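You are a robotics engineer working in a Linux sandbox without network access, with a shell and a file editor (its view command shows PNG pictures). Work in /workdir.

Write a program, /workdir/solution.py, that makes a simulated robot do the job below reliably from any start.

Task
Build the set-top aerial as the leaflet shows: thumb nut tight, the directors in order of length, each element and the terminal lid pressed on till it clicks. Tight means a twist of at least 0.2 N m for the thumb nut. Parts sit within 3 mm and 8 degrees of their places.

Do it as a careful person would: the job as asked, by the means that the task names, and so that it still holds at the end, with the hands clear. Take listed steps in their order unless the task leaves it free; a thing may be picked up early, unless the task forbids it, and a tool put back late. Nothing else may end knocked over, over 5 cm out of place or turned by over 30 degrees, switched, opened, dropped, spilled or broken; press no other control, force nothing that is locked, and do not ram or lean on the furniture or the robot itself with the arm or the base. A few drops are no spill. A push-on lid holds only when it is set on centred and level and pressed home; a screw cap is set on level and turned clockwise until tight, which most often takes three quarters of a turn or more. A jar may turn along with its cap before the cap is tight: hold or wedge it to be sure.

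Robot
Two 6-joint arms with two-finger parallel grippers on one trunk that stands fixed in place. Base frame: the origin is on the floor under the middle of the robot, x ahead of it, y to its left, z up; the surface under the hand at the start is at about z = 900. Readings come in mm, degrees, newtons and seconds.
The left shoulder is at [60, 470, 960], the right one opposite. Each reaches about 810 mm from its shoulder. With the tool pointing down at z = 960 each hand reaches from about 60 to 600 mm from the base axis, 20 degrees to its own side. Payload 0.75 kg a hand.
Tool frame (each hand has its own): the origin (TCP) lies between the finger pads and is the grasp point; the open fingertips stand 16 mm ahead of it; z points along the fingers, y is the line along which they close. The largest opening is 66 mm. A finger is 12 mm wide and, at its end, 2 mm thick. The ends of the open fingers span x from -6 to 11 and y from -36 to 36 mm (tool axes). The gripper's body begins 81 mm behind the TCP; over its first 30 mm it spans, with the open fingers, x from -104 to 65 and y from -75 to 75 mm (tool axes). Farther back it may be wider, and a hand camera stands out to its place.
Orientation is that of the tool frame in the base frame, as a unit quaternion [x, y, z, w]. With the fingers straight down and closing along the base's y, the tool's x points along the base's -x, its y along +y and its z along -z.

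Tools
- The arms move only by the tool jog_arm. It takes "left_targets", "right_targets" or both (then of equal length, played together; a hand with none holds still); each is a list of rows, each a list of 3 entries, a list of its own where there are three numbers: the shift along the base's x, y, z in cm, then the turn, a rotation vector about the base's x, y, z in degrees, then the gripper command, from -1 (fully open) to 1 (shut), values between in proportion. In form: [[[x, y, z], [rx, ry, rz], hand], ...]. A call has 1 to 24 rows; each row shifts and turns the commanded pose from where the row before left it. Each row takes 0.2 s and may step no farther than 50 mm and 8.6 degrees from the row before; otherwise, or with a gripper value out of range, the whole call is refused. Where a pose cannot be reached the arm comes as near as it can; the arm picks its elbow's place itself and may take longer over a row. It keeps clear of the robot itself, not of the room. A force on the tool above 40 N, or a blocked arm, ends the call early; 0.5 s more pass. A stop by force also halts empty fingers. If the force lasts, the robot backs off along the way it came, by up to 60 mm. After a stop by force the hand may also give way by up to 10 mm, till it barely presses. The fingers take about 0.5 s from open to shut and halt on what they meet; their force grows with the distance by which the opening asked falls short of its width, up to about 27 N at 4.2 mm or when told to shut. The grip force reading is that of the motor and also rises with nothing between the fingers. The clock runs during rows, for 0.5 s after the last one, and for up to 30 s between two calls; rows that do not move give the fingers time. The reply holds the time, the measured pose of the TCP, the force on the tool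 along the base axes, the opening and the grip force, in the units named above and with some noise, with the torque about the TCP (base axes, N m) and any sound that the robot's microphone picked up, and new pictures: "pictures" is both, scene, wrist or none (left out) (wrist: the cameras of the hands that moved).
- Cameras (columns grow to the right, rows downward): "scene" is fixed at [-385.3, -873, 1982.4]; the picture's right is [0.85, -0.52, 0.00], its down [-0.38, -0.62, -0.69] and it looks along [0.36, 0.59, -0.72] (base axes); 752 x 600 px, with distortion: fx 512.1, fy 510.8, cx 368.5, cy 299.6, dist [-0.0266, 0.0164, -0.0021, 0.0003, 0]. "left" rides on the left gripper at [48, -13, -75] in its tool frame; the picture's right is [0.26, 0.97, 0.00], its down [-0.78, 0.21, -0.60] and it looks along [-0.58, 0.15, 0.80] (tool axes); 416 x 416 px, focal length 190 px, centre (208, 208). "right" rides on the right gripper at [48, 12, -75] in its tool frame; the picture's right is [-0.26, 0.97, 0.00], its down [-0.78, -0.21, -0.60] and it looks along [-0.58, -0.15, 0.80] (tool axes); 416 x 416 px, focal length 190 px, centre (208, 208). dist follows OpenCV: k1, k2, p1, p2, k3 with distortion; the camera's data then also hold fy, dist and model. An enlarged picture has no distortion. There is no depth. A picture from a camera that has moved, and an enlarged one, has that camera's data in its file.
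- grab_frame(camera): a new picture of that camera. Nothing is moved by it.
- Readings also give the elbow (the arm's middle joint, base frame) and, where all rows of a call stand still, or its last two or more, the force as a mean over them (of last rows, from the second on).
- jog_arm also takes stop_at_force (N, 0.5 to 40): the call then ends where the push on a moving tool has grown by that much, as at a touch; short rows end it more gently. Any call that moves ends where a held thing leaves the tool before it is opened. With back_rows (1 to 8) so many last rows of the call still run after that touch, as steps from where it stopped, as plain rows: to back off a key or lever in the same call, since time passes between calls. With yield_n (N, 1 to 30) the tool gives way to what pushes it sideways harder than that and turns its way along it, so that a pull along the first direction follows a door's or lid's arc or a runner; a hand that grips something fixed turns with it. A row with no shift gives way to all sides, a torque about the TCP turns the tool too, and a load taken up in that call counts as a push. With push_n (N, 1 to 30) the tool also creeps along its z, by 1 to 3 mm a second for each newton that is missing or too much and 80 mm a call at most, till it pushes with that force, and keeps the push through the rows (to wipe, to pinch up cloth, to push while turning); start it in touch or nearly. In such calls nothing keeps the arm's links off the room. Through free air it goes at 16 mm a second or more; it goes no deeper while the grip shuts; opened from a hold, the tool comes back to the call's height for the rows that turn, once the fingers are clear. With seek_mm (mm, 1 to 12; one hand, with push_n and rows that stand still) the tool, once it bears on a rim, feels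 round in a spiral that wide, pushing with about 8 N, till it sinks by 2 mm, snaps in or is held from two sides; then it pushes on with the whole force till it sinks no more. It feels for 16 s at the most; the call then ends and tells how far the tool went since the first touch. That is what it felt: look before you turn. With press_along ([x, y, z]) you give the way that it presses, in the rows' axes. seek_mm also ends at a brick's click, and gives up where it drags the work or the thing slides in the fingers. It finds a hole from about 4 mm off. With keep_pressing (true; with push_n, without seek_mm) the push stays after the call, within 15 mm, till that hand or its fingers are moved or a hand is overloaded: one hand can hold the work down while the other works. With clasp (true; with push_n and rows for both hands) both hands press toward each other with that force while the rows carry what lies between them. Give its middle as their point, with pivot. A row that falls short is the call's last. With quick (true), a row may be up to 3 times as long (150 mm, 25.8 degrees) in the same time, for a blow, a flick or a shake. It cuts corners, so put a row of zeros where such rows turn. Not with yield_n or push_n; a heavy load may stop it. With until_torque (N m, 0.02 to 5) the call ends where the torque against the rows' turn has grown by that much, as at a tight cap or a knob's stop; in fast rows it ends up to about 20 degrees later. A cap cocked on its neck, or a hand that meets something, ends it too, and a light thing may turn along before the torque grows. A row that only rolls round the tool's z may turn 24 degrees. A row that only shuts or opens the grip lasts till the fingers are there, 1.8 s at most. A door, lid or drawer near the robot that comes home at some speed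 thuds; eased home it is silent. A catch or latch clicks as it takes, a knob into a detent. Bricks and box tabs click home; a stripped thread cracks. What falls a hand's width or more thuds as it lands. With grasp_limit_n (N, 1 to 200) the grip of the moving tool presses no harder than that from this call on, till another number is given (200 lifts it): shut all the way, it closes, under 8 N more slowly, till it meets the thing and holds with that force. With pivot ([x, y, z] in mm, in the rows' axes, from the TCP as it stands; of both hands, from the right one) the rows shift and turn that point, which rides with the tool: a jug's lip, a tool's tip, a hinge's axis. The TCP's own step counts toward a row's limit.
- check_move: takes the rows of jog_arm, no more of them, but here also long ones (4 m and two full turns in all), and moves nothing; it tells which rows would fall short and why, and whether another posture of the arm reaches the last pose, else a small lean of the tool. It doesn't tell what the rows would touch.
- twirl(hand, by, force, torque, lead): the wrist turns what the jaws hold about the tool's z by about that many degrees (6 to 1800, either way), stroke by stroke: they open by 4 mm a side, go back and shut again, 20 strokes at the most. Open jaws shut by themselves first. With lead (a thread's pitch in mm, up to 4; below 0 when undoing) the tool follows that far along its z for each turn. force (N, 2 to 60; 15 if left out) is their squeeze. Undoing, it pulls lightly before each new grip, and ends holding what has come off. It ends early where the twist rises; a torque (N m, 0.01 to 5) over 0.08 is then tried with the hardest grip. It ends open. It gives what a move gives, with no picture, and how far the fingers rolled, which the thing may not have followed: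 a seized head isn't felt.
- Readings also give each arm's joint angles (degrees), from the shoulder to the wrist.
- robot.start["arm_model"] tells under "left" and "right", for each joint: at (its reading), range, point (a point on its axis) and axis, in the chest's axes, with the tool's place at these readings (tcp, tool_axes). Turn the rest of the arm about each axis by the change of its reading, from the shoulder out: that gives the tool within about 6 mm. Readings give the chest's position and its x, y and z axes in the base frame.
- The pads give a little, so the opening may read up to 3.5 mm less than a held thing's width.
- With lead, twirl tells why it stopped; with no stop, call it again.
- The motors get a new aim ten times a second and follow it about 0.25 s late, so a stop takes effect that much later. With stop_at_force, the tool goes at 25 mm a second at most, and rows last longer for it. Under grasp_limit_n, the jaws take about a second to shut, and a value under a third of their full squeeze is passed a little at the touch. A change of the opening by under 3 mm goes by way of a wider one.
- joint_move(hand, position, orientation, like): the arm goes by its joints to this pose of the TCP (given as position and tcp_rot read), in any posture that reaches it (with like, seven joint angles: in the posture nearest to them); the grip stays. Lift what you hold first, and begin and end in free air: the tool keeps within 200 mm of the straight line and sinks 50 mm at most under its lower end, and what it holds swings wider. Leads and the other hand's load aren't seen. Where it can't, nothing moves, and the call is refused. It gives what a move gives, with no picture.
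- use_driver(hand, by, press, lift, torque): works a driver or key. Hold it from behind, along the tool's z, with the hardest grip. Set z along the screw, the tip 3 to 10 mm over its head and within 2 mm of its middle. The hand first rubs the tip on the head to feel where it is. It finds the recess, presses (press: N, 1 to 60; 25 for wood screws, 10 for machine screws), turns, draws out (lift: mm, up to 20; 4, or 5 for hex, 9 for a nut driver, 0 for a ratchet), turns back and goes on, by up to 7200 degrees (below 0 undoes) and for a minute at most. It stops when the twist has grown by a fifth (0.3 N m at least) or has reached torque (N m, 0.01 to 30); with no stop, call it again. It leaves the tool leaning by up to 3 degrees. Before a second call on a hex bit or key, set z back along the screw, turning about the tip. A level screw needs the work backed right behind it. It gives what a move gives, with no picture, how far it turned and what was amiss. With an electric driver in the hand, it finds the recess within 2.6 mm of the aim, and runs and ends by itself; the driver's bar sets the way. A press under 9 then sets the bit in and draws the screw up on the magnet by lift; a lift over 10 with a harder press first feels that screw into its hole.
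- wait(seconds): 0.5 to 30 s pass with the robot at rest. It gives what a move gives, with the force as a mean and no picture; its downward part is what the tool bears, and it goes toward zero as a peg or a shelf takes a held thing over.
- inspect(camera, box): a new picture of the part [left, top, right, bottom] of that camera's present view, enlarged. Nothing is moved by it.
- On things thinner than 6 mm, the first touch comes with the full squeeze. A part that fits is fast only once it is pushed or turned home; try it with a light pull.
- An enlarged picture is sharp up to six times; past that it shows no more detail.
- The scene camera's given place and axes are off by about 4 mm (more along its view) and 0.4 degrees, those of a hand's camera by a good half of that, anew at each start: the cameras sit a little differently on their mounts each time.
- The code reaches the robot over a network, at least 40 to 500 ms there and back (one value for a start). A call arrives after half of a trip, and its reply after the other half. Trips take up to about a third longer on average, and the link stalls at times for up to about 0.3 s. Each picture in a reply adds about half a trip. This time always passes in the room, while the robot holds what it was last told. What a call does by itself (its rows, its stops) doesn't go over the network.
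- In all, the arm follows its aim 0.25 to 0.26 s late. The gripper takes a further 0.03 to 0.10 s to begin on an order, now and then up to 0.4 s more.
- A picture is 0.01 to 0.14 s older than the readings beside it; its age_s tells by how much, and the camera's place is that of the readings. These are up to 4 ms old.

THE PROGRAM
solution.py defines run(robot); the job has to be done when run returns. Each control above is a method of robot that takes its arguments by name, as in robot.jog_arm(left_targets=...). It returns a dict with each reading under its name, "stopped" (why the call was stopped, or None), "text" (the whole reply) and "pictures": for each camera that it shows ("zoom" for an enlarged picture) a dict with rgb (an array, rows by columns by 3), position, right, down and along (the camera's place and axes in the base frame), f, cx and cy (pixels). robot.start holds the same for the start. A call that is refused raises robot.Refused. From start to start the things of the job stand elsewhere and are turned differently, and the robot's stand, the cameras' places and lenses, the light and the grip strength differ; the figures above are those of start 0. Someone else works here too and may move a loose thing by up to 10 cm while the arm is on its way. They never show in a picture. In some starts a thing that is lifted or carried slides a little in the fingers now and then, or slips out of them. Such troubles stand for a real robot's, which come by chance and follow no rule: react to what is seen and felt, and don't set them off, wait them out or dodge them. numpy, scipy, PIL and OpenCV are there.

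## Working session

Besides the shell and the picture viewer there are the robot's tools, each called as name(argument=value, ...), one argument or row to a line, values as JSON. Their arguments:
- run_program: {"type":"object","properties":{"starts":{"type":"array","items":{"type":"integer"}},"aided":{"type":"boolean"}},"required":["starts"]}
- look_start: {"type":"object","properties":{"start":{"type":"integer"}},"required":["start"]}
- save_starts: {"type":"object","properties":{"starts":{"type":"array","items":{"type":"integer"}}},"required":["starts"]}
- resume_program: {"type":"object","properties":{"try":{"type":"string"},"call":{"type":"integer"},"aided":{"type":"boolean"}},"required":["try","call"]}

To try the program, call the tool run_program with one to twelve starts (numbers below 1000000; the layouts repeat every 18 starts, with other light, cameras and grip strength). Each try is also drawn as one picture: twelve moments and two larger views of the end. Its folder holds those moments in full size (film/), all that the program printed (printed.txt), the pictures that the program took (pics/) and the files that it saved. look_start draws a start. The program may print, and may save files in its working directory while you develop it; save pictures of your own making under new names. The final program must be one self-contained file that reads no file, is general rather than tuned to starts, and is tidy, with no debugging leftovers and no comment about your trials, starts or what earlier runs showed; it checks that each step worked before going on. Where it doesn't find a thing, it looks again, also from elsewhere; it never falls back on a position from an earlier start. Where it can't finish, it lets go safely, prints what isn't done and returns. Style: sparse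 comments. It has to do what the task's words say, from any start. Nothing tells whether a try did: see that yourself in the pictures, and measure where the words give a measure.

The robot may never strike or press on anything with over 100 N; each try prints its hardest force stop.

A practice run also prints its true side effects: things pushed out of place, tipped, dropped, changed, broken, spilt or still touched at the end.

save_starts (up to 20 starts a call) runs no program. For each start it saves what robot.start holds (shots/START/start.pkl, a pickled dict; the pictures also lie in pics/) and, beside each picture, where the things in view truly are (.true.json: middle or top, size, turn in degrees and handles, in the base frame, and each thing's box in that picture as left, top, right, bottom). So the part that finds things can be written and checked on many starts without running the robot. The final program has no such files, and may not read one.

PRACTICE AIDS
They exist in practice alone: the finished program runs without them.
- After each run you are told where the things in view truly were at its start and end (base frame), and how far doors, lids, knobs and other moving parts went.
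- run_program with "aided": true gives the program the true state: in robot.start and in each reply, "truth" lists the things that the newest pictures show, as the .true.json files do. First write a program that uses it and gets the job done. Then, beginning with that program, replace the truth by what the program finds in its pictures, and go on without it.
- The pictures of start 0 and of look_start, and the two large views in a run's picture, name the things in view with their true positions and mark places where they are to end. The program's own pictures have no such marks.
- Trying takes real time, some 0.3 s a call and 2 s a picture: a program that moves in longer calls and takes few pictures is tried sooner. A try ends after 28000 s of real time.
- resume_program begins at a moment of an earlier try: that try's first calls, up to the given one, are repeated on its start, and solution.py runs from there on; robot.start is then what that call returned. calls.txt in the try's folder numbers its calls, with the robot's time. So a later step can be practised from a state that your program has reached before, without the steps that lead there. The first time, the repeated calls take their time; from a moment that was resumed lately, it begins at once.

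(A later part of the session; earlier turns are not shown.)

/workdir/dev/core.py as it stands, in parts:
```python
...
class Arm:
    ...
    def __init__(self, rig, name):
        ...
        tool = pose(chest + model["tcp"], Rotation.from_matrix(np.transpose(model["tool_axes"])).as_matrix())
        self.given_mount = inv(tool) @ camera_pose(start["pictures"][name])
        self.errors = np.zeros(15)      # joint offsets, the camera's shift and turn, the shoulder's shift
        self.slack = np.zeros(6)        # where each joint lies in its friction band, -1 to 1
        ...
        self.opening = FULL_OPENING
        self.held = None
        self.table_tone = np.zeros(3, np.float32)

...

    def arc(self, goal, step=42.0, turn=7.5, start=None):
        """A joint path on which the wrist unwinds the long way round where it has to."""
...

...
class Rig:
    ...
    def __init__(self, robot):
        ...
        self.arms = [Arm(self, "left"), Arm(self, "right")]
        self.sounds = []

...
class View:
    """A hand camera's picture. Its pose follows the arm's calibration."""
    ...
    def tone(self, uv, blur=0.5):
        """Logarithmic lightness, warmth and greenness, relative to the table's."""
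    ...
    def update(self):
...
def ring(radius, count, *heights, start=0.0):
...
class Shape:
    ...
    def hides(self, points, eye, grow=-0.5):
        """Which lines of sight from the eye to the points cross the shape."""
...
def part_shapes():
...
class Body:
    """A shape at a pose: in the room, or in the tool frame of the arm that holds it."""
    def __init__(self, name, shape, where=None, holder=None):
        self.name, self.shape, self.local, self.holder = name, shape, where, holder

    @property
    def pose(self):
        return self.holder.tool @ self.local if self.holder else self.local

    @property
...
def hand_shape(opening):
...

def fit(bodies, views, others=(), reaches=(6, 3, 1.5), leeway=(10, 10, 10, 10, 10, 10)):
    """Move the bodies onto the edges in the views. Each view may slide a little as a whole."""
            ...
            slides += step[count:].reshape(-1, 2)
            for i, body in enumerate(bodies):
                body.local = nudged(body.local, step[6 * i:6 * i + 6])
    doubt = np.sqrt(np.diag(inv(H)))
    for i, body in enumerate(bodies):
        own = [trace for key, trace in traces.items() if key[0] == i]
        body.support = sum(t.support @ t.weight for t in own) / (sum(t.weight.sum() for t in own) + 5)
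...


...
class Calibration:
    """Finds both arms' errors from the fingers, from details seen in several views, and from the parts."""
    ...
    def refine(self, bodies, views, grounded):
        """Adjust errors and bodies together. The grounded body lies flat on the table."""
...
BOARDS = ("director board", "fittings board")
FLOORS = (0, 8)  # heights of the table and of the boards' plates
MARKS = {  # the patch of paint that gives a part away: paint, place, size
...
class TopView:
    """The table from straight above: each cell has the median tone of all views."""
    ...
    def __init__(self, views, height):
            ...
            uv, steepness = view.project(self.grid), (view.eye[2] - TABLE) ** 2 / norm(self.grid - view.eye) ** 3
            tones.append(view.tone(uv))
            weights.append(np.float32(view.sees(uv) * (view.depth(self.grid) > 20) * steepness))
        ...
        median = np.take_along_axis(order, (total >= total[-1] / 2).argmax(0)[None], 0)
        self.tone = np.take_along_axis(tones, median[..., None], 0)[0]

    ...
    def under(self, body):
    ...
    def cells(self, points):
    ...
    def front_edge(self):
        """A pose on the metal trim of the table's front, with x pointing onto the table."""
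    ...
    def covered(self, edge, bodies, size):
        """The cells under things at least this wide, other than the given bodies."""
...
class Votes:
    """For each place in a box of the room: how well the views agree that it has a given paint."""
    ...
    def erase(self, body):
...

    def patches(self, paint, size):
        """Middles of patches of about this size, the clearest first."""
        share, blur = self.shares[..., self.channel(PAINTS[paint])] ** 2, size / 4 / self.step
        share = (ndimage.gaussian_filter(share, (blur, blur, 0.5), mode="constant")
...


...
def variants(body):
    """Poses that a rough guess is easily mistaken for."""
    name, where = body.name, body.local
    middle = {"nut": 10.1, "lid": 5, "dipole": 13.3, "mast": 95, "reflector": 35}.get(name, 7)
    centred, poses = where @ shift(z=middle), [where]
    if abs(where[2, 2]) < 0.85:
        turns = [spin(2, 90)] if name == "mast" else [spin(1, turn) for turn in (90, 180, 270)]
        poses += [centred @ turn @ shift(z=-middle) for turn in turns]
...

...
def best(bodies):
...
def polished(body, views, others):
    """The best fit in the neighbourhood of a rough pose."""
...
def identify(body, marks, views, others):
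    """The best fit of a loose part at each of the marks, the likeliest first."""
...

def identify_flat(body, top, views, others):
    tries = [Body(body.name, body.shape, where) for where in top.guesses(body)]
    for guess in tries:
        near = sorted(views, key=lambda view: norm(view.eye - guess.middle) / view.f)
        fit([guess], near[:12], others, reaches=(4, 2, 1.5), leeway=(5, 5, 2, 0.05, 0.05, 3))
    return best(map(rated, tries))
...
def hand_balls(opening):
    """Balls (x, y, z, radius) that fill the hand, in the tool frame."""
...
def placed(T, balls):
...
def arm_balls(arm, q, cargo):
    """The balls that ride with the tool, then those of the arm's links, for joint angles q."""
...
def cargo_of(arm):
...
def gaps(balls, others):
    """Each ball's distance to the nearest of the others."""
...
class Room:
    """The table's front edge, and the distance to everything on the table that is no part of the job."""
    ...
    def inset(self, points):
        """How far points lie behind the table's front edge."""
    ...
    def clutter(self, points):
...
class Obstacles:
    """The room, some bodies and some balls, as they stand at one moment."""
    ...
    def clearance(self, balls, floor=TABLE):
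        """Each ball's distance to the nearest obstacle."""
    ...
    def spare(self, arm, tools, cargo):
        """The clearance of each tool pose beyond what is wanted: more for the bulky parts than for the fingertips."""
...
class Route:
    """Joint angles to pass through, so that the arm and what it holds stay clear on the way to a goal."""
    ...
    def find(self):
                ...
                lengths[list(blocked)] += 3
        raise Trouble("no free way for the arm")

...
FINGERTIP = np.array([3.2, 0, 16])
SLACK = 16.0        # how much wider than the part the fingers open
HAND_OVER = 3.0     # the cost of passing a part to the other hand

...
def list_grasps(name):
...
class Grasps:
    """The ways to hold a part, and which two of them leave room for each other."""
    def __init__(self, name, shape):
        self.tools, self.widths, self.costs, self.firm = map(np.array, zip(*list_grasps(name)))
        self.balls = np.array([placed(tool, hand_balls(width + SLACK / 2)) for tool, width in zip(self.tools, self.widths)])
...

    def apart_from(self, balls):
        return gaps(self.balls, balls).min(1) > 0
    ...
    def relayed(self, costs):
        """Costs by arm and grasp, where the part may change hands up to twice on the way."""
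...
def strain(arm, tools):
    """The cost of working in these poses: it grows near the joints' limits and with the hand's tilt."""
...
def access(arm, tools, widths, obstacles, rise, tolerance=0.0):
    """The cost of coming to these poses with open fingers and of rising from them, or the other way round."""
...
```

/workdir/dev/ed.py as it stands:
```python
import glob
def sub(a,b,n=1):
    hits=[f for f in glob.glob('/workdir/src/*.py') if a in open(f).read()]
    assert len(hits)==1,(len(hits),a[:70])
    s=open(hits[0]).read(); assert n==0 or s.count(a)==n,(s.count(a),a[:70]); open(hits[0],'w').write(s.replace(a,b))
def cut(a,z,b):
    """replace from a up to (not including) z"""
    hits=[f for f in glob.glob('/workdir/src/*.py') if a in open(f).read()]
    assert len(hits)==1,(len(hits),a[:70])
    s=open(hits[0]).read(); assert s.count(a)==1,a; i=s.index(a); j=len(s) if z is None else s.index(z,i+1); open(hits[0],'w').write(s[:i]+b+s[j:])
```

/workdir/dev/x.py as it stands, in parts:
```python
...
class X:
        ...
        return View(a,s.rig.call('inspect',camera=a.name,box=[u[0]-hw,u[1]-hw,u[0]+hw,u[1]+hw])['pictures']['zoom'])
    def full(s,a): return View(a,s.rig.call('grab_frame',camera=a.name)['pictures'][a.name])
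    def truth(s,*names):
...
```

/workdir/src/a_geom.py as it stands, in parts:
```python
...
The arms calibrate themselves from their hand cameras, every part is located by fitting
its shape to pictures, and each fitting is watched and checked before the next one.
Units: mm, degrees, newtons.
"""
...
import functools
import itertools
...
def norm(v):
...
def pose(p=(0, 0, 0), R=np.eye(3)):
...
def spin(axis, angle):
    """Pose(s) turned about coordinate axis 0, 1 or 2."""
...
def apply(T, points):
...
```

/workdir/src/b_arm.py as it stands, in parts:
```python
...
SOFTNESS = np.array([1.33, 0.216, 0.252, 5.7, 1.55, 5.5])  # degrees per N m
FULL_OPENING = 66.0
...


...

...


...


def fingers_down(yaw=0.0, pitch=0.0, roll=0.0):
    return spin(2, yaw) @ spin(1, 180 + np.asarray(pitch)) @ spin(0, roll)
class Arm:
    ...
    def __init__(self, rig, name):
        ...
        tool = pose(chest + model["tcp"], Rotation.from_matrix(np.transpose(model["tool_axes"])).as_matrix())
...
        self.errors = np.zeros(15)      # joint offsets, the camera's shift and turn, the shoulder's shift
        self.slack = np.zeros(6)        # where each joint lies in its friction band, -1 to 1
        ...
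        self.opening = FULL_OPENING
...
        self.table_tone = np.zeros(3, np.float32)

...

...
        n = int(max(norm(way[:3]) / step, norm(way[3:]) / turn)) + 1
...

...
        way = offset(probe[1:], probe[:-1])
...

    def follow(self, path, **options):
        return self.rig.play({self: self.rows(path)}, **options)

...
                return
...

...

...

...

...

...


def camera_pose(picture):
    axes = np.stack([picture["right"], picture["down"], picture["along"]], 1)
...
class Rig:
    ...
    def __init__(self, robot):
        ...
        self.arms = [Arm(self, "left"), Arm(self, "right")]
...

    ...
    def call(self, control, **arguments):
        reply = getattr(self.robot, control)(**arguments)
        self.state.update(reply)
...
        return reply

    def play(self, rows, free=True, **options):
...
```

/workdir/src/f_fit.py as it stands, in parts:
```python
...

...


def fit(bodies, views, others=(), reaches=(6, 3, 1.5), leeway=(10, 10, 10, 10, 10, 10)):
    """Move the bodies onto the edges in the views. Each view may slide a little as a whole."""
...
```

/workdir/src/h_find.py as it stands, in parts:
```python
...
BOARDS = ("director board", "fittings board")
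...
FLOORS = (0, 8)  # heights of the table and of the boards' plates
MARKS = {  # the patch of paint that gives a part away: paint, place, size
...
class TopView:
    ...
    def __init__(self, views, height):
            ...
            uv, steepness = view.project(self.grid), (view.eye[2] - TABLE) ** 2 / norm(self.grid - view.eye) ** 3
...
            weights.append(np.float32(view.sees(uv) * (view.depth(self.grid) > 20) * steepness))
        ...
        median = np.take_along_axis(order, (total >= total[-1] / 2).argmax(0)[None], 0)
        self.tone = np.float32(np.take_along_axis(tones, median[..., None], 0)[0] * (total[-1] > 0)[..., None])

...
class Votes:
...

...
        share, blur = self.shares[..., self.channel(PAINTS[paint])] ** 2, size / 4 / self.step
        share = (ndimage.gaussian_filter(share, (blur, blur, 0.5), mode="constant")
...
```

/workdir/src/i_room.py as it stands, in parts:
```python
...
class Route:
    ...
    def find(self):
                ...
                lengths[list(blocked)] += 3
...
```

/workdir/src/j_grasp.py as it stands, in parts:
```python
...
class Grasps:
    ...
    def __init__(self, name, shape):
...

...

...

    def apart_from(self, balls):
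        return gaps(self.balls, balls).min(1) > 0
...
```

```bash
cd /workdir && export OMP_NUM_THREADS=1 && cd dev && python - <<'E'
from ed import *
cut('''        self.tools, self.widths, self.costs, self.firm = map''','''    def apart_from''','''        usable = [grasp for grasp in list_grasps(name) if self.clears(shape, *grasp[:2])]
        self.tools, self.widths, self.costs, self.firm = map(np.array, zip(*usable))
        self.balls = np.array([self.bulk(tool, width) for tool, width in zip(self.tools, self.widths)])

    @staticmethod
    def clears(shape, tool, width):
        balls = placed(tool, hand_balls(width + 4))
        return np.all(shape.distance(balls[:, :3]) > balls[:, 3])

    @staticmethod
    def bulk(tool, width):
        balls = hand_balls(width + SLACK / 2)
        return placed(tool, balls[(balls[:, 3] > 4) | (np.arange(len(balls)) % 2 == 0)] * (1, 1, 1, 1.2) + (0, 0, 0, 2))

''')
cut('''    def arc(self, goal''','''def camera_pose''','''    def arc(self, start, goal, step=34.0, turn=6.0):
        """Joint angles from one set to another, with a soft beginning and end."""
        probe = self.fk(np.linspace(start, goal, 13))
        way = offset(probe[1:], probe[:-1])
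        share = np.linspace(0, 1, int(max(norm(way[:, :3]).sum() / step, norm(way[:, 3:]).sum() / turn)) + 4)[1:]
        return start + np.outer(share ** 2 * (3 - 2 * share), goal - start)

    def follow(self, path, **options):
        return self.rig.play({self: self.rows(path)}, **options)

    def settle(self, goal, tolerance=0.8, step=12.0):
        """Goes straight to a pose through free air, correcting till it is there."""
        for attempt in range(5):
            self.follow(self.line(goal, step))
            error = offset(self.tool, goal)[:3]
            if norm(error * (1, 1, 0.7)) < tolerance:
                return
            if attempt and norm(error) > max(4, 2 * tolerance):
                raise Trouble(f"the {self.name} hand is held up")

    def set_opening(self, opening):
        self.opening = min(opening, FULL_OPENING)
        self.rig.play({self: self.rows_to(self.command) * 2}, free=False)

    def take(self, body, local):
        if body.holder:
            body.holder.held = None
        body.local, body.holder, self.held, self.held_width = local, self, body, self.width

    def forget_load(self):
        if self.held:
            self.held.local, self.held.holder, self.held = self.held.pose, None, None

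    def let_go(self):
        self.forget_load()
        self.set_opening(self.width + SLACK)

    def back_off(self, distance=35.0):
        self.follow(self.line(self.tool @ shift(z=-distance), 10))


''')
cut('''    def line(self, goal''','''    def arc(''','''    def line(self, goal, step=40.0, turn=6.0):
        """Joint angles along the straight way to a pose, as far as the arm reaches."""
        way = offset(goal, self.tool)
        n = int(max(norm(way[:3]) / step, norm(way[3:]) / turn)) + 1
        path = self.ik(nudged(self.tool, way * np.arange(1, n + 1)[:, None] / n))
        reached = np.isfinite(path).all(1)
        return path[reached] if reached.any() else [self.q]

''')
sub("        self.held = None\n        self.table","        self.held, self.held_width = None, 0.0\n        self.table")
sub("FULL_OPENING = 66.0\n","FULL_OPENING = 66.0\nSLACK = 16.0  # how much wider than a part the fingers open\n")
sub("SLACK = 16.0        # how much wider than the part the fingers open\nHAND_OVER = 3.0     #","HAND_OVER = 3.0  #")
sub('''        self.state.update(reply)
        return reply
''','''        self.state.update(reply)
        self.sounds.update(sound for sound in ("snap", "pop") if sound in str(reply.get("heard")))
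        for arm in self.arms:
            if arm.held and arm.width < 0.45 * arm.held_width:
                name = arm.held.name
                arm.forget_load()
                raise Trouble(f"the {name} slipped out of the fingers")
        return reply
''')
sub("self.sounds = []","self.sounds = collections.Counter()")
sub("import functools","import collections\nimport functools")
sub('''        self.name, self.shape, self.local, self.holder = name, shape, where, holder
''','''        self.name, self.shape, self.local, self.holder = name, shape, where, holder
        self.support, self.supports, self.score = 0.0, {}, 0.0

    def adopt(self, guess):
        self.local, self.support, self.supports = guess.local, guess.support, guess.supports
''')
cut('''    doubt = np.sqrt''',None,'''    for i, body in enumerate(bodies):
        own = [trace for key, trace in traces.items() if key[0] == i]
        body.support = support(own)
        body.supports = {trace.view: support([trace]) for trace in own}
''')
sub('''def fit(bodies''','''def support(traces):
    """The share of the edges that the pictures bear out."""
    return sum(t.support @ t.weight for t in traces) / (sum(t.weight.sum() for t in traces) + 5)


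def fit(bodies''')
sub('''    name, where = body.name, body.local
''','''    name, where = body.name, body.local
    if name in FLAT:
        flat = pose((*body.middle[:2], TABLE + 7.5)) @ spin(2, heading(where[:3, 0]))
        return [flat @ spin(0, roll) @ shift(z=-7.5) for roll in range(0, 360, 90 if name == "boom" else 360)]
''')
sub('FLOORS = (0, 8)','FLAT = ("foot", *BOARDS, "boom")\nFLOORS = (0, 8)')
sub('''            tones.append(view.tone(uv))''','''            tones.append(np.float16(view.tone(uv)))''')
sub("np.take_along_axis(tones, median[..., None], 0)[0]","np.float32(np.take_along_axis(tones, median[..., None], 0)[0] * (total[-1] > 0)[..., None])")
sub('''def identify_flat(body, top, views, others):
''','''def identify_flat(body, top, views, others):
    for other in others:
        if other.name in FLAT:
            top.tone[top.under(other)] = 0
''')
E
cd ..; cat > src/k_look.py <<'E'


# ---------------------------------------------------------------- moving about and looking

SURVEY = [  # the left hand's x, y, z, yaw, pitch and roll; the right hand mirrors them
    (260, 150, 1135, 10, -10, 0), (330, 200, 1135, -60, 0, -12), (360, 330, 1150, -75, -12, -8),
    (370, 470, 1180, -65, 0, -12), (340, 600, 1190, -80, -15, 0), (260, 620, 1190, -10, -18, 0),
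    (330, 480, 1180, 5, 0, 10), (290, 340, 1150, -5, -22, -8), (370, 540, 1190, 70, -8, 10),
    (370, 400, 1160, 80, -15, 5), (360, 260, 1140, 65, 0, 12)]
SURVEY_MIDDLE = [(320, 110, 1125, 75, 0, 20), (290, 30, 1125, 0, -15, 20)]
REST = (270, 370, 1190, -25, -18, 0)
SURE = 0.36  # the support above which a fit is believed


def mirrored(arm, x, y, z, yaw, pitch, roll):
    return shift(x, arm.side * y, z) @ fingers_down(arm.side * yaw, pitch, arm.side * roll)


def balls_of(arm):
    return arm_balls(arm, arm.q, cargo_of(arm))


def heart(body):
    """The point of a part that is looked at."""
    return apply(body.pose, MARKS[body.name][1]) if body.name in MARKS else body.middle


class Workplace(Rig):
    """The robot together with what it knows of the table."""

    def __init__(self, robot):
        super().__init__(robot)
        self.bodies = {name: Body(name, shape) for name, shape in part_shapes().items()}
        self.room = None

    def others(self, *bodies):
        return [body for body in self.bodies.values() if body.local is not None and body not in bodies]

    def obstacles(self, *without, extra=(), beside=None):
        standing_about = [body for body in self.others(*without) if not body.holder]
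        return Obstacles(self.room, [*standing_about, *extra], balls_of(beside) if beside else ())

    def travel(self, arm, goal):
        for _ in range(3):
            stations = Route(arm, goal, self.obstacles(beside=self.other(arm))).find()
            arm.follow([q for a, b in zip([arm.q, *stations], stations) for q in arm.arc(a, b)])
            if norm(offset(arm.tool, goal)[:3]) < 20:
                return
        raise Trouble(f"the {self.name} arm is held up")

    def rest(self, arm):
        self.travel(arm, mirrored(arm, *REST))

    def move(self, arm, goal):
        """Takes the tool to a pose; the other arm makes room if it is in the way."""
        other = self.other(arm)
        if arm.margin(goal) < -8:
            raise Trouble(f"the {self.name} arm does not reach")
        if not other.held and gaps(arm_balls(arm, arm.ik(goal), cargo_of(arm)), balls_of(other)).min() < 70:
            self.rest(other)
        try:
            self.travel(arm, goal)
        except NoWay:
            if other.held:
                raise
            self.rest(other)
            self.travel(arm, goal)

    def photograph(self, arm):
        return View(arm, self.call("grab_frame", camera=arm.name)["pictures"][arm.name])

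    def zoom(self, arm, point, radius):
        local = apply(inv(arm.tool @ arm.mount), point)
        half = np.clip(arm.f * radius * norm(local) / local[2] ** 2, 32, arm.centre.min() - 1)
        middle = np.clip(arm.centre + arm.f * local[:2] / local[2], half, 2 * arm.centre - half)
        box = np.r_[middle - half, middle + half].tolist()
        return View(arm, self.call("inspect", camera=arm.name, box=box)["pictures"]["zoom"])

    def viewpoint(self, arm, point, radius, earlier, elevation, subjects):
        """The cost of the arm's best pose to look at a point from, and that pose."""
        other, distance = self.other(arm), np.clip(120 + 1.6 * radius, 220, 420)
        yaw, dip, roll, away = CHANCE.uniform((0, 12, 0, 0.7 * distance), (360, 88, 360, 560), (7000, 4)).T
        cameras = pose(point) @ spin(2, yaw) @ spin(1, 90 + dip) @ spin(2, roll) @ pose(np.outer(away, -EZ))
        tools = cameras @ spin(0, -35) @ inv(arm.mount)
        if angle(apply(inv(arm.tool @ arm.mount @ spin(0, 35)), point) * (0.5, 1, 1), EZ) < 9:
            tools[0] = arm.tool
        tools = tools[(arm.margin(tools) > 4) & (tools[:, 2, 3] > TABLE + 70)][:500]
        balls = arm_balls(arm, arm.ik(tools), hand_balls(FULL_OPENING))
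        tools = tools[(self.obstacles().clearance(balls).min(1) > 28) & (gaps(balls, balls_of(other)).min(1) > 70)]
        if not len(tools):
            return np.inf, None
        eyes, spots = (tools @ arm.mount)[:, :3, 3], point + np.r_[ring(14, 5, 0), ring(5, 3, 12)]
        hidden = np.zeros((len(spots), len(eyes)), bool)
        for body in [*self.others(*subjects), Body("hand", hand_shape(round(other.width)), other.tool)]:
            back = inv(body.pose)
            hidden |= [body.shape.hides(apply(back, eyes), spot) for spot in apply(back, spots)]
        cost = (4 * hidden.mean(0) + np.abs(norm(eyes - point) - distance) / 250 + strain(arm, tools) / 2
                + np.abs(90 - angle(eyes - point, EZ) - elevation) / 40
                + np.sqrt(norm((arm.ik(tools) - arm.q) * Route.LEVERS)) / 18
                + sum(2 * np.maximum(1 - angle(eyes - point, view.eye - point) / 60, 0) for view in earlier))
        return cost.min(), tools[cost.argmin()]

    def look(self, point, radius, earlier=(), elevation=55, subjects=(), arms=None):
        """An enlarged view of a place from a free hand, from another side than the earlier views."""
        arms = arms or [arm for arm in self.arms if not arm.held]
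        options = [(*self.viewpoint(arm, point, radius, earlier, elevation, subjects), arm) for arm in arms]
        _, tool, arm = min(options, key=lambda option: option[0])
        if tool is None:
            raise Trouble("no place to look from")
        if norm(offset(tool, arm.tool)) > 0.5:
            self.travel(arm, tool)
        return self.zoom(arm, point, radius)

    def sweep(self):
        """Takes both hands over the whole table, picturing it from many sides."""
        views = []
        stops = [(self.arms, stop) for stop in SURVEY]
        stops += [([arm], stop) for arm in self.arms for stop in (*SURVEY_MIDDLE, REST)]
        for arms, stop in stops:
            self.play({arm: arm.rows(arm.arc(arm.q, arm.ik(mirrored(arm, *stop)))) for arm in arms})
            views += [self.photograph(arm) for arm in arms if stop is not REST]
        return views

    def survey(self):
        """Calibrates the arms and finds the parts and the clutter."""
        views = self.sweep()
        calibration = Calibration(self.arms, views)
        top, ground = TopView(views, 12), TopView(views, 2)
        for name in FLAT:
            self.bodies[name].adopt(identify_flat(self.bodies[name], top, views, self.others()))
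        edge = ground.front_edge()
        votes = Votes(views, [PAINTS[paint] for paint, _, _ in MARKS.values()], WORK_LOW, WORK_HIGH, 6)
        votes.shares[ground.covered(edge, self.others(), 70)[ground.cells(votes.grid)]] = 0
        votes.shares[apply(inv(edge), votes.grid)[..., 0] < -12] = 0
        for name in ("foot", "boom", *MARKS):
            body = self.bodies[name]
            if name in MARKS:
                for guess in identify(body, votes.marks(name)[:12], views, self.others())[:1]:
                    body.adopt(guess)
            if body.support > SURE:
                votes.erase(body)
        foot = self.bodies["foot"]
        calibration.refine([foot] + [body for body in self.others(foot) if body.support > SURE], views, foot)
        self.room = Room(ground, edge, self.others(), views)
        for body in self.bodies.values():
            body.supports = {}
        for name in MARKS:
            if self.bodies[name].support < 0.5:
                self.locate(self.bodies[name])

    def examine(self, body):
        """Looks closely at where a loose part is thought to be, and tells whether it is there."""
        radius, views = np.clip(norm(body.shape.high) + 12, 40, 240 if body.name in FLAT else 100), []
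        for _ in range(2):
            views.append(self.look(body.middle, radius, views, subjects=[body]))
        guess = polished(body, views, self.others(body))
        moved = norm(guess.middle - body.middle) > 6
        if min(guess.score, guess.support) > SURE + 0.1 * moved:
            body.adopt(guess)
            return True
        return False

    def candidates(self, body, views, centre):
        others = self.others(body)
        if body.name in FLAT:
            return [identify_flat(body, TopView(views, 12), views, others)]
        votes = Votes(views, [PAINTS[MARKS[body.name][0]]], centre - (190, 190, 12), centre + (190, 190, 150), 5)
        for other in others:
            votes.erase(other)
        marks = votes.marks(body.name)
        return identify(body, marks[(self.room.clutter(marks) > 0) & (self.room.inset(marks) > -12)][:6], views, others)

    def locate(self, body):
        """Finds a loose part: where it was last, else near there, else anywhere on the table."""
        places = [(self.room.edge[0, 3] + 150, y) for y in (-100, 150, -350, 400, -600, 600)]
        if body.local is not None:
            if self.examine(body):
                return
            places = [body.middle[:2]] * 2 + sorted(places, key=lambda place: norm(place - body.middle[:2]))
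        for place in places:
            body.local, centre, views = None, np.r_[place, TABLE + 15], []
            for _ in range(5):
                views.append(self.look(centre, 170, views, 65))
            for guess in self.candidates(body, views, centre)[:2]:
                body.adopt(guess)
                if guess.support > 0.25 and self.examine(body):
                    return
        body.local = None
        raise Trouble(f"the {body.name} is nowhere to be seen")
E
cd dev && python - <<'E'
from ed import *
sub('''    def patches(self, paint, size):
        """Middles of patches of about this size, the clearest first."""
''','''    def marks(self, name):
        """Middles of patches like the one that gives this part away, the clearest first."""
        paint, _, size = MARKS[name]
''')
sub('raise Trouble("no free way for the arm")','raise NoWay(f"no free way for the {self.arm.name} arm")')
sub('''def fingers_down''','''class NoWay(Trouble):
    """The arms cannot do a step as things stand."""


def fingers_down''')
sub('''        self.given_mount = inv(tool) @ camera_pose(start["pictures"][name])
''','''        picture = start["pictures"][name]
        self.given_mount = inv(tool) @ camera_pose(picture)
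        self.f, self.centre = picture["f"], np.array([picture["cx"], picture["cy"]])
''')
E
```

```text
(no output)
```

```bash
cd /workdir && cat > src/l_handle.py <<'E'


# ---------------------------------------------------------------- handling parts

RISES = {"foot": 0, "mast": 44, "boom": 42}  # how far a part is lifted straight up from where it sits


def rise_of(body):
    return RISES.get(body.name, 24)


class Handler(Workplace):
    """Picks parts up, passes them from hand to hand and puts them down."""

    def reach_costs(self, body, places, obstacles, usable=True):
        """By arm, place and grasp: the cost of taking the part from that place, or of leaving it there."""
        grasps = Grasps(body.name, body.shape)
        usable = np.broadcast_to(usable, grasps.firm.shape)
        costs = np.full((2, len(places), len(usable)), np.inf)
        costs[:, :, usable] = [access(arm, places[:, None] @ grasps.tools[usable], grasps.widths[usable], obstacles,
                                      rise_of(body)) for arm in self.arms]
        return costs

    def pick_costs(self, body, obstacles):
        return self.reach_costs(body, body.pose[None], obstacles)[:, 0]

    def lying_on(self, body):
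        """The other bodies that the part would catch on when lifted."""
        way = (apply(body.pose, body.shape.cloud) + np.outer(np.arange(4, 40, 6), EZ)[:, None]).reshape(-1, 3)
        tree = cKDTree(way)
        return [other for other in self.others(body) if other.name in MARKS
                and tree.query(apply(other.pose, other.shape.cloud), distance_upper_bound=9)[0].min() < 6]

    def approach(self, arm, body, grasp, width):
        arm.opening = min(width + SLACK, FULL_OPENING)
        self.move(arm, body.pose @ grasp @ shift(z=-35))
        return self.zoom(arm, apply(body.pose @ grasp, FINGERTIP), np.clip(body.shape.high.max(), 35, 70))

    def close_on(self, arm, body, grasp, width):
        arm.settle(body.pose @ grasp @ shift(z=-20), 1.5)
        arm.settle(body.pose @ grasp, step=6)
        error = offset(inv(body.pose @ grasp) @ arm.tool, np.eye(4)) * (1, 0, 1, 0, 1, 0)
        arm.set_opening(0)
        if abs(arm.width + 0.7 - width) > 3:
            arm.set_opening(max(width, arm.width) + SLACK)
            arm.back_off()
            raise Trouble(f"the fingers missed the {body.name}")
        arm.take(body, inv(grasp @ nudged(np.eye(4), error)))

    def grip(self, arm, body, grasp, width):
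        """Takes hold of a loose part, after a last look that it is still there."""
        view, guess = self.approach(arm, body, grasp, width), body.at(body.local)
        fit([guess], [view, *body.supports], self.others(body), (4, 2, 1.5), leeway=(4, 4, 4, 1.5, 1.5, 3))
        if guess.supports.get(view, 0) < 0.4 * body.support:
            raise Trouble(f"the {body.name} is not where it was")
        body.local, body.supports = guess.local, {}
        self.close_on(arm, body, grasp, width)

    def feel(self, body, views):
        """Finds how a held part sits: it may have slid or swung between the fingers."""
        pivot, down = pose(FINGERTIP - 5 * EZ), -body.holder.tool[2, :3] * (1, 0, 1)
        tries = []
        for turn, slide in itertools.product((0, 7, -7, 16, -16, 30, -30), (0, 6)):
            guess = body.at(pose(slide * down) @ pivot @ spin(1, turn) @ inv(pivot) @ body.local)
            fit([guess], views, self.others(body), (4, 2, 1.2), leeway=(5, 1.5, 5, 1.5, 6, 1.5))
            guess.score = guess.support - abs(turn) / 600 - slide / 200
            tries.append(guess)
        body.adopt(best(tries))

    def meeting(self, body, wanted):
        """A pose in the air for the giving hand, and the grasp with which the other hand takes the part there."""
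        grasps, giver, obstacles = Grasps(body.name, body.shape), body.holder, self.obstacles()
        taker = self.other(giver)
        room = gaps(grasps.balls, grasps.bulk(inv(body.local), giver.width)).min(1)
        wanted = np.where(room > -3, wanted + np.exp(-room / 8), np.inf)
        options = np.argsort(wanted)[:min(40, np.isfinite(wanted).sum())]
        x, y, z, yaw, tilt, roll = CHANCE.uniform((280, -160, 1010, 0, 0, 0), (480, 160, 1200, 360, 100, 360), (9000, 6)).T
        tools = pose(np.c_[x, y, z]) @ fingers_down(yaw, tilt) @ spin(2, roll)
        tools = tools[(giver.margin(tools) > 3) & (self.room.inset((tools @ body.local)[:, :3, 3]) > 70)]
        takes = (tools @ body.local)[:, None] @ grasps.tools[options]
        cost = (strain(giver, tools) + strain(giver, tools @ shift(z=-35)) + tools[:, 2, 3] / 200)[:, None]
        cost = (cost + strain(taker, takes) + strain(taker, takes @ shift(z=-35))) / 2 + wanted[options]
        for i, j in zip(*np.unravel_index(np.argsort(cost, None)[:min(1500, np.isfinite(cost).sum())], cost.shape)):
            way, hand = takes[i, j] @ pose(np.outer((0, 35), -EZ)), hand_balls(grasps.widths[options[j]] + SLACK)
            giving = arm_balls(giver, giver.ik(tools[i]), hand_balls(giver.width))
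            if (obstacles.spare(giver, tools[i][None], cargo_of(giver))[0] > 15
                    and obstacles.spare(taker, way, hand).min() > 15
                    and gaps(arm_balls(taker, taker.ik(way), hand), giving).min() > 2):
                return tools[i], options[j]
        raise NoWay(f"the hands cannot pass the {body.name}")

    def hand_over(self, body, wanted):
        grasps, giver = Grasps(body.name, body.shape), body.holder
        taker, (tool, index) = self.other(giver), self.meeting(body, wanted)
        self.move(giver, tool)
        own = self.zoom(giver, heart(body), 80)
        self.feel(body, [own, self.look(heart(body), 90, [own], 30, [body])])
        view = self.approach(taker, body, grasps.tools[index], grasps.widths[index])
        self.feel(body, [view, self.zoom(giver, heart(body), 60)])
        self.close_on(taker, body, grasps.tools[index], grasps.widths[index])
        giver.let_go()
        giver.back_off()
        self.rest(giver)
        return index

    def fetch(self, body, places):
        """Gets a loose part into a hand with a grasp that has a finite cost at the places."""
        grasps = Grasps(body.name, body.shape)
        onward = grasps.relayed(places)
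        total = self.pick_costs(body, self.obstacles()) + grasps.costs + onward + self.whims(onward.shape)
        if not np.isfinite(total.min()):
            raise NoGrasp(f"no grasp serves for the {body.name}")
        side, index = np.unravel_index(total.argmin(), total.shape)
        arm = self.arms[side]
        self.grip(arm, body, grasps.tools[index], grasps.widths[index])
        arm.follow(arm.line(shift(z=rise_of(body) + 4) @ arm.tool, 8))
        while True:
            self.feel(body, [self.zoom(body.holder, apply(body.holder.tool, FINGERTIP), 70)])
            if places[side, index] <= onward[side, index]:
                return
            side = 1 - side
            index = self.hand_over(body, onward[side] + grasps.costs)

    def whims(self, shape):
        """After setbacks, chance has a say in the choices, so that a failed way is not just repeated."""
        return CHANCE.uniform(0, 0.5 * self.setbacks + 1e-6, shape)

    def carry(self, body, places):
        """Brings a held part over the handiest of the places, and returns that place's index."""
        arm = body.holder
        cost = access(arm, places @ inv(body.local), arm.width, self.obstacles(), rise_of(body), tolerance=3)
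        if not np.isfinite(cost.min()):
            raise NoWay(f"the {body.name} sits badly in the fingers")
        self.move(arm, shift(z=rise_of(body)) @ places[cost.argmin()] @ inv(body.local))
        return cost.argmin()

    def free_spots(self, body, obstacles, count=60):
        """Poses in which the part stands clear on the table or on a board's plate."""
        shape, here = body.shape, np.r_[body.pose[:2, 3], heading(body.pose[:3, 0])]
        x, y, yaw = np.r_[CHANCE.uniform((250, -700, 0), (560, 700, 360), (2500, 3)),
                          here + CHANCE.normal(size=(500, 3)) * (50, 150, 15)].T
        spots = pose(np.c_[x, y, 0 * x + TABLE - shape.low[2]]) @ spin(2, yaw)
        for board in map(self.bodies.get, BOARDS):
            inside = np.abs(apply(inv(board.pose), spots[:, :3, 3])[:, :2]) < board.shape.high[:2] - 25
            spots[inside.all(1), 2, 3] += FLOORS[1] * (body.name != "boom")
        inset = self.room.inset(apply(spots, shape.corners))
        spots = spots[(inset.min(1) > 15) & (self.room.inset(spots[:, :3, 3]) > 40)]
        spots = spots[np.min([norm(spots[:, :2, 3] - arm.shoulder[:2]) for arm in self.arms], 0) < 600]
        for balls in (shape.balls[::7], shape.balls):
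            spots = spots[obstacles.clearance(placed(shift(z=16) @ spots, balls)).min(1, initial=FAR) > 13]
        return CHANCE.permutation(spots)[:count]

    def put_down(self, body, spots):
        arm = body.holder
        spot = spots[self.carry(body, spots)]
        self.feel(body, [self.zoom(arm, apply(arm.tool, FINGERTIP), 70)])
        arm.settle(shift(z=10) @ spot @ inv(body.local), 1.5)
        arm.follow(arm.line(shift(z=-1.5) @ spot @ inv(body.local), 3), free=False)
        arm.let_go()
        arm.back_off()

    def move_aside(self, body, ghosts, onward):
        """Stands a part on a free spot, clear of the ghosts, from which it can go on at the onward costs."""
        grasps, obstacles = Grasps(body.name, body.shape), self.obstacles(body, extra=ghosts)
        spots = self.free_spots(body, obstacles)
        if not len(spots):
            raise NoWay(f"no free spot for the {body.name}")
        there = self.reach_costs(body, spots, obstacles, grasps.firm | (body.name == "boom") & (grasps.tools[:, 2, 2] < -0.6))
        there += (np.minimum((there + (grasps.costs + onward)[:, None]).min((0, 2)), 12)
                  + 2 * np.exp(-self.room.inset(spots[:, :3, 3]) / 40))[:, None]
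        self.fetch(body, there.min(1))
        nearest = norm(offset(grasps.tools, inv(body.local))).argmin()
        cost = there[self.arms.index(body.holder), :, nearest]
        self.put_down(body, spots[cost <= cost.min() + 0.5])

    def empty_hands(self):
        """Sets down what the hands hold: upright if the grasp allows it, else as it hangs."""
        for arm in self.arms:
            if arm.held:
                body, obstacles = arm.held, self.obstacles()
                spots = self.free_spots(body, obstacles, 200)
                if not np.isfinite(access(arm, spots @ inv(body.local), arm.width, obstacles, rise_of(body))).any():
                    hanging = fingers_down() @ pose(R=body.local[:3, :3])
                    bulk = np.r_[body.shape.corners, apply(inv(body.local), FINGERTIP + 3 * EZ)[None]]
                    spots = shift(z=body.shape.low[2] - apply(hanging, bulk)[:, 2].min()) @ spots @ hanging
                    spots = spots[obstacles.clearance(placed(spots, body.shape.balls)).min(1) > -2]
                self.put_down(body, spots)
E
cd dev && python - <<'E'
from ed import *
sub('''def fingers_down''','''class NoGrasp(NoWay):
    """No grasp leads from where a part lies to where it is wanted."""


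def fingers_down''')
sub("        self.room = None\n","        self.room, self.setbacks = None, 0\n")
E
```

```text
(no output)
```

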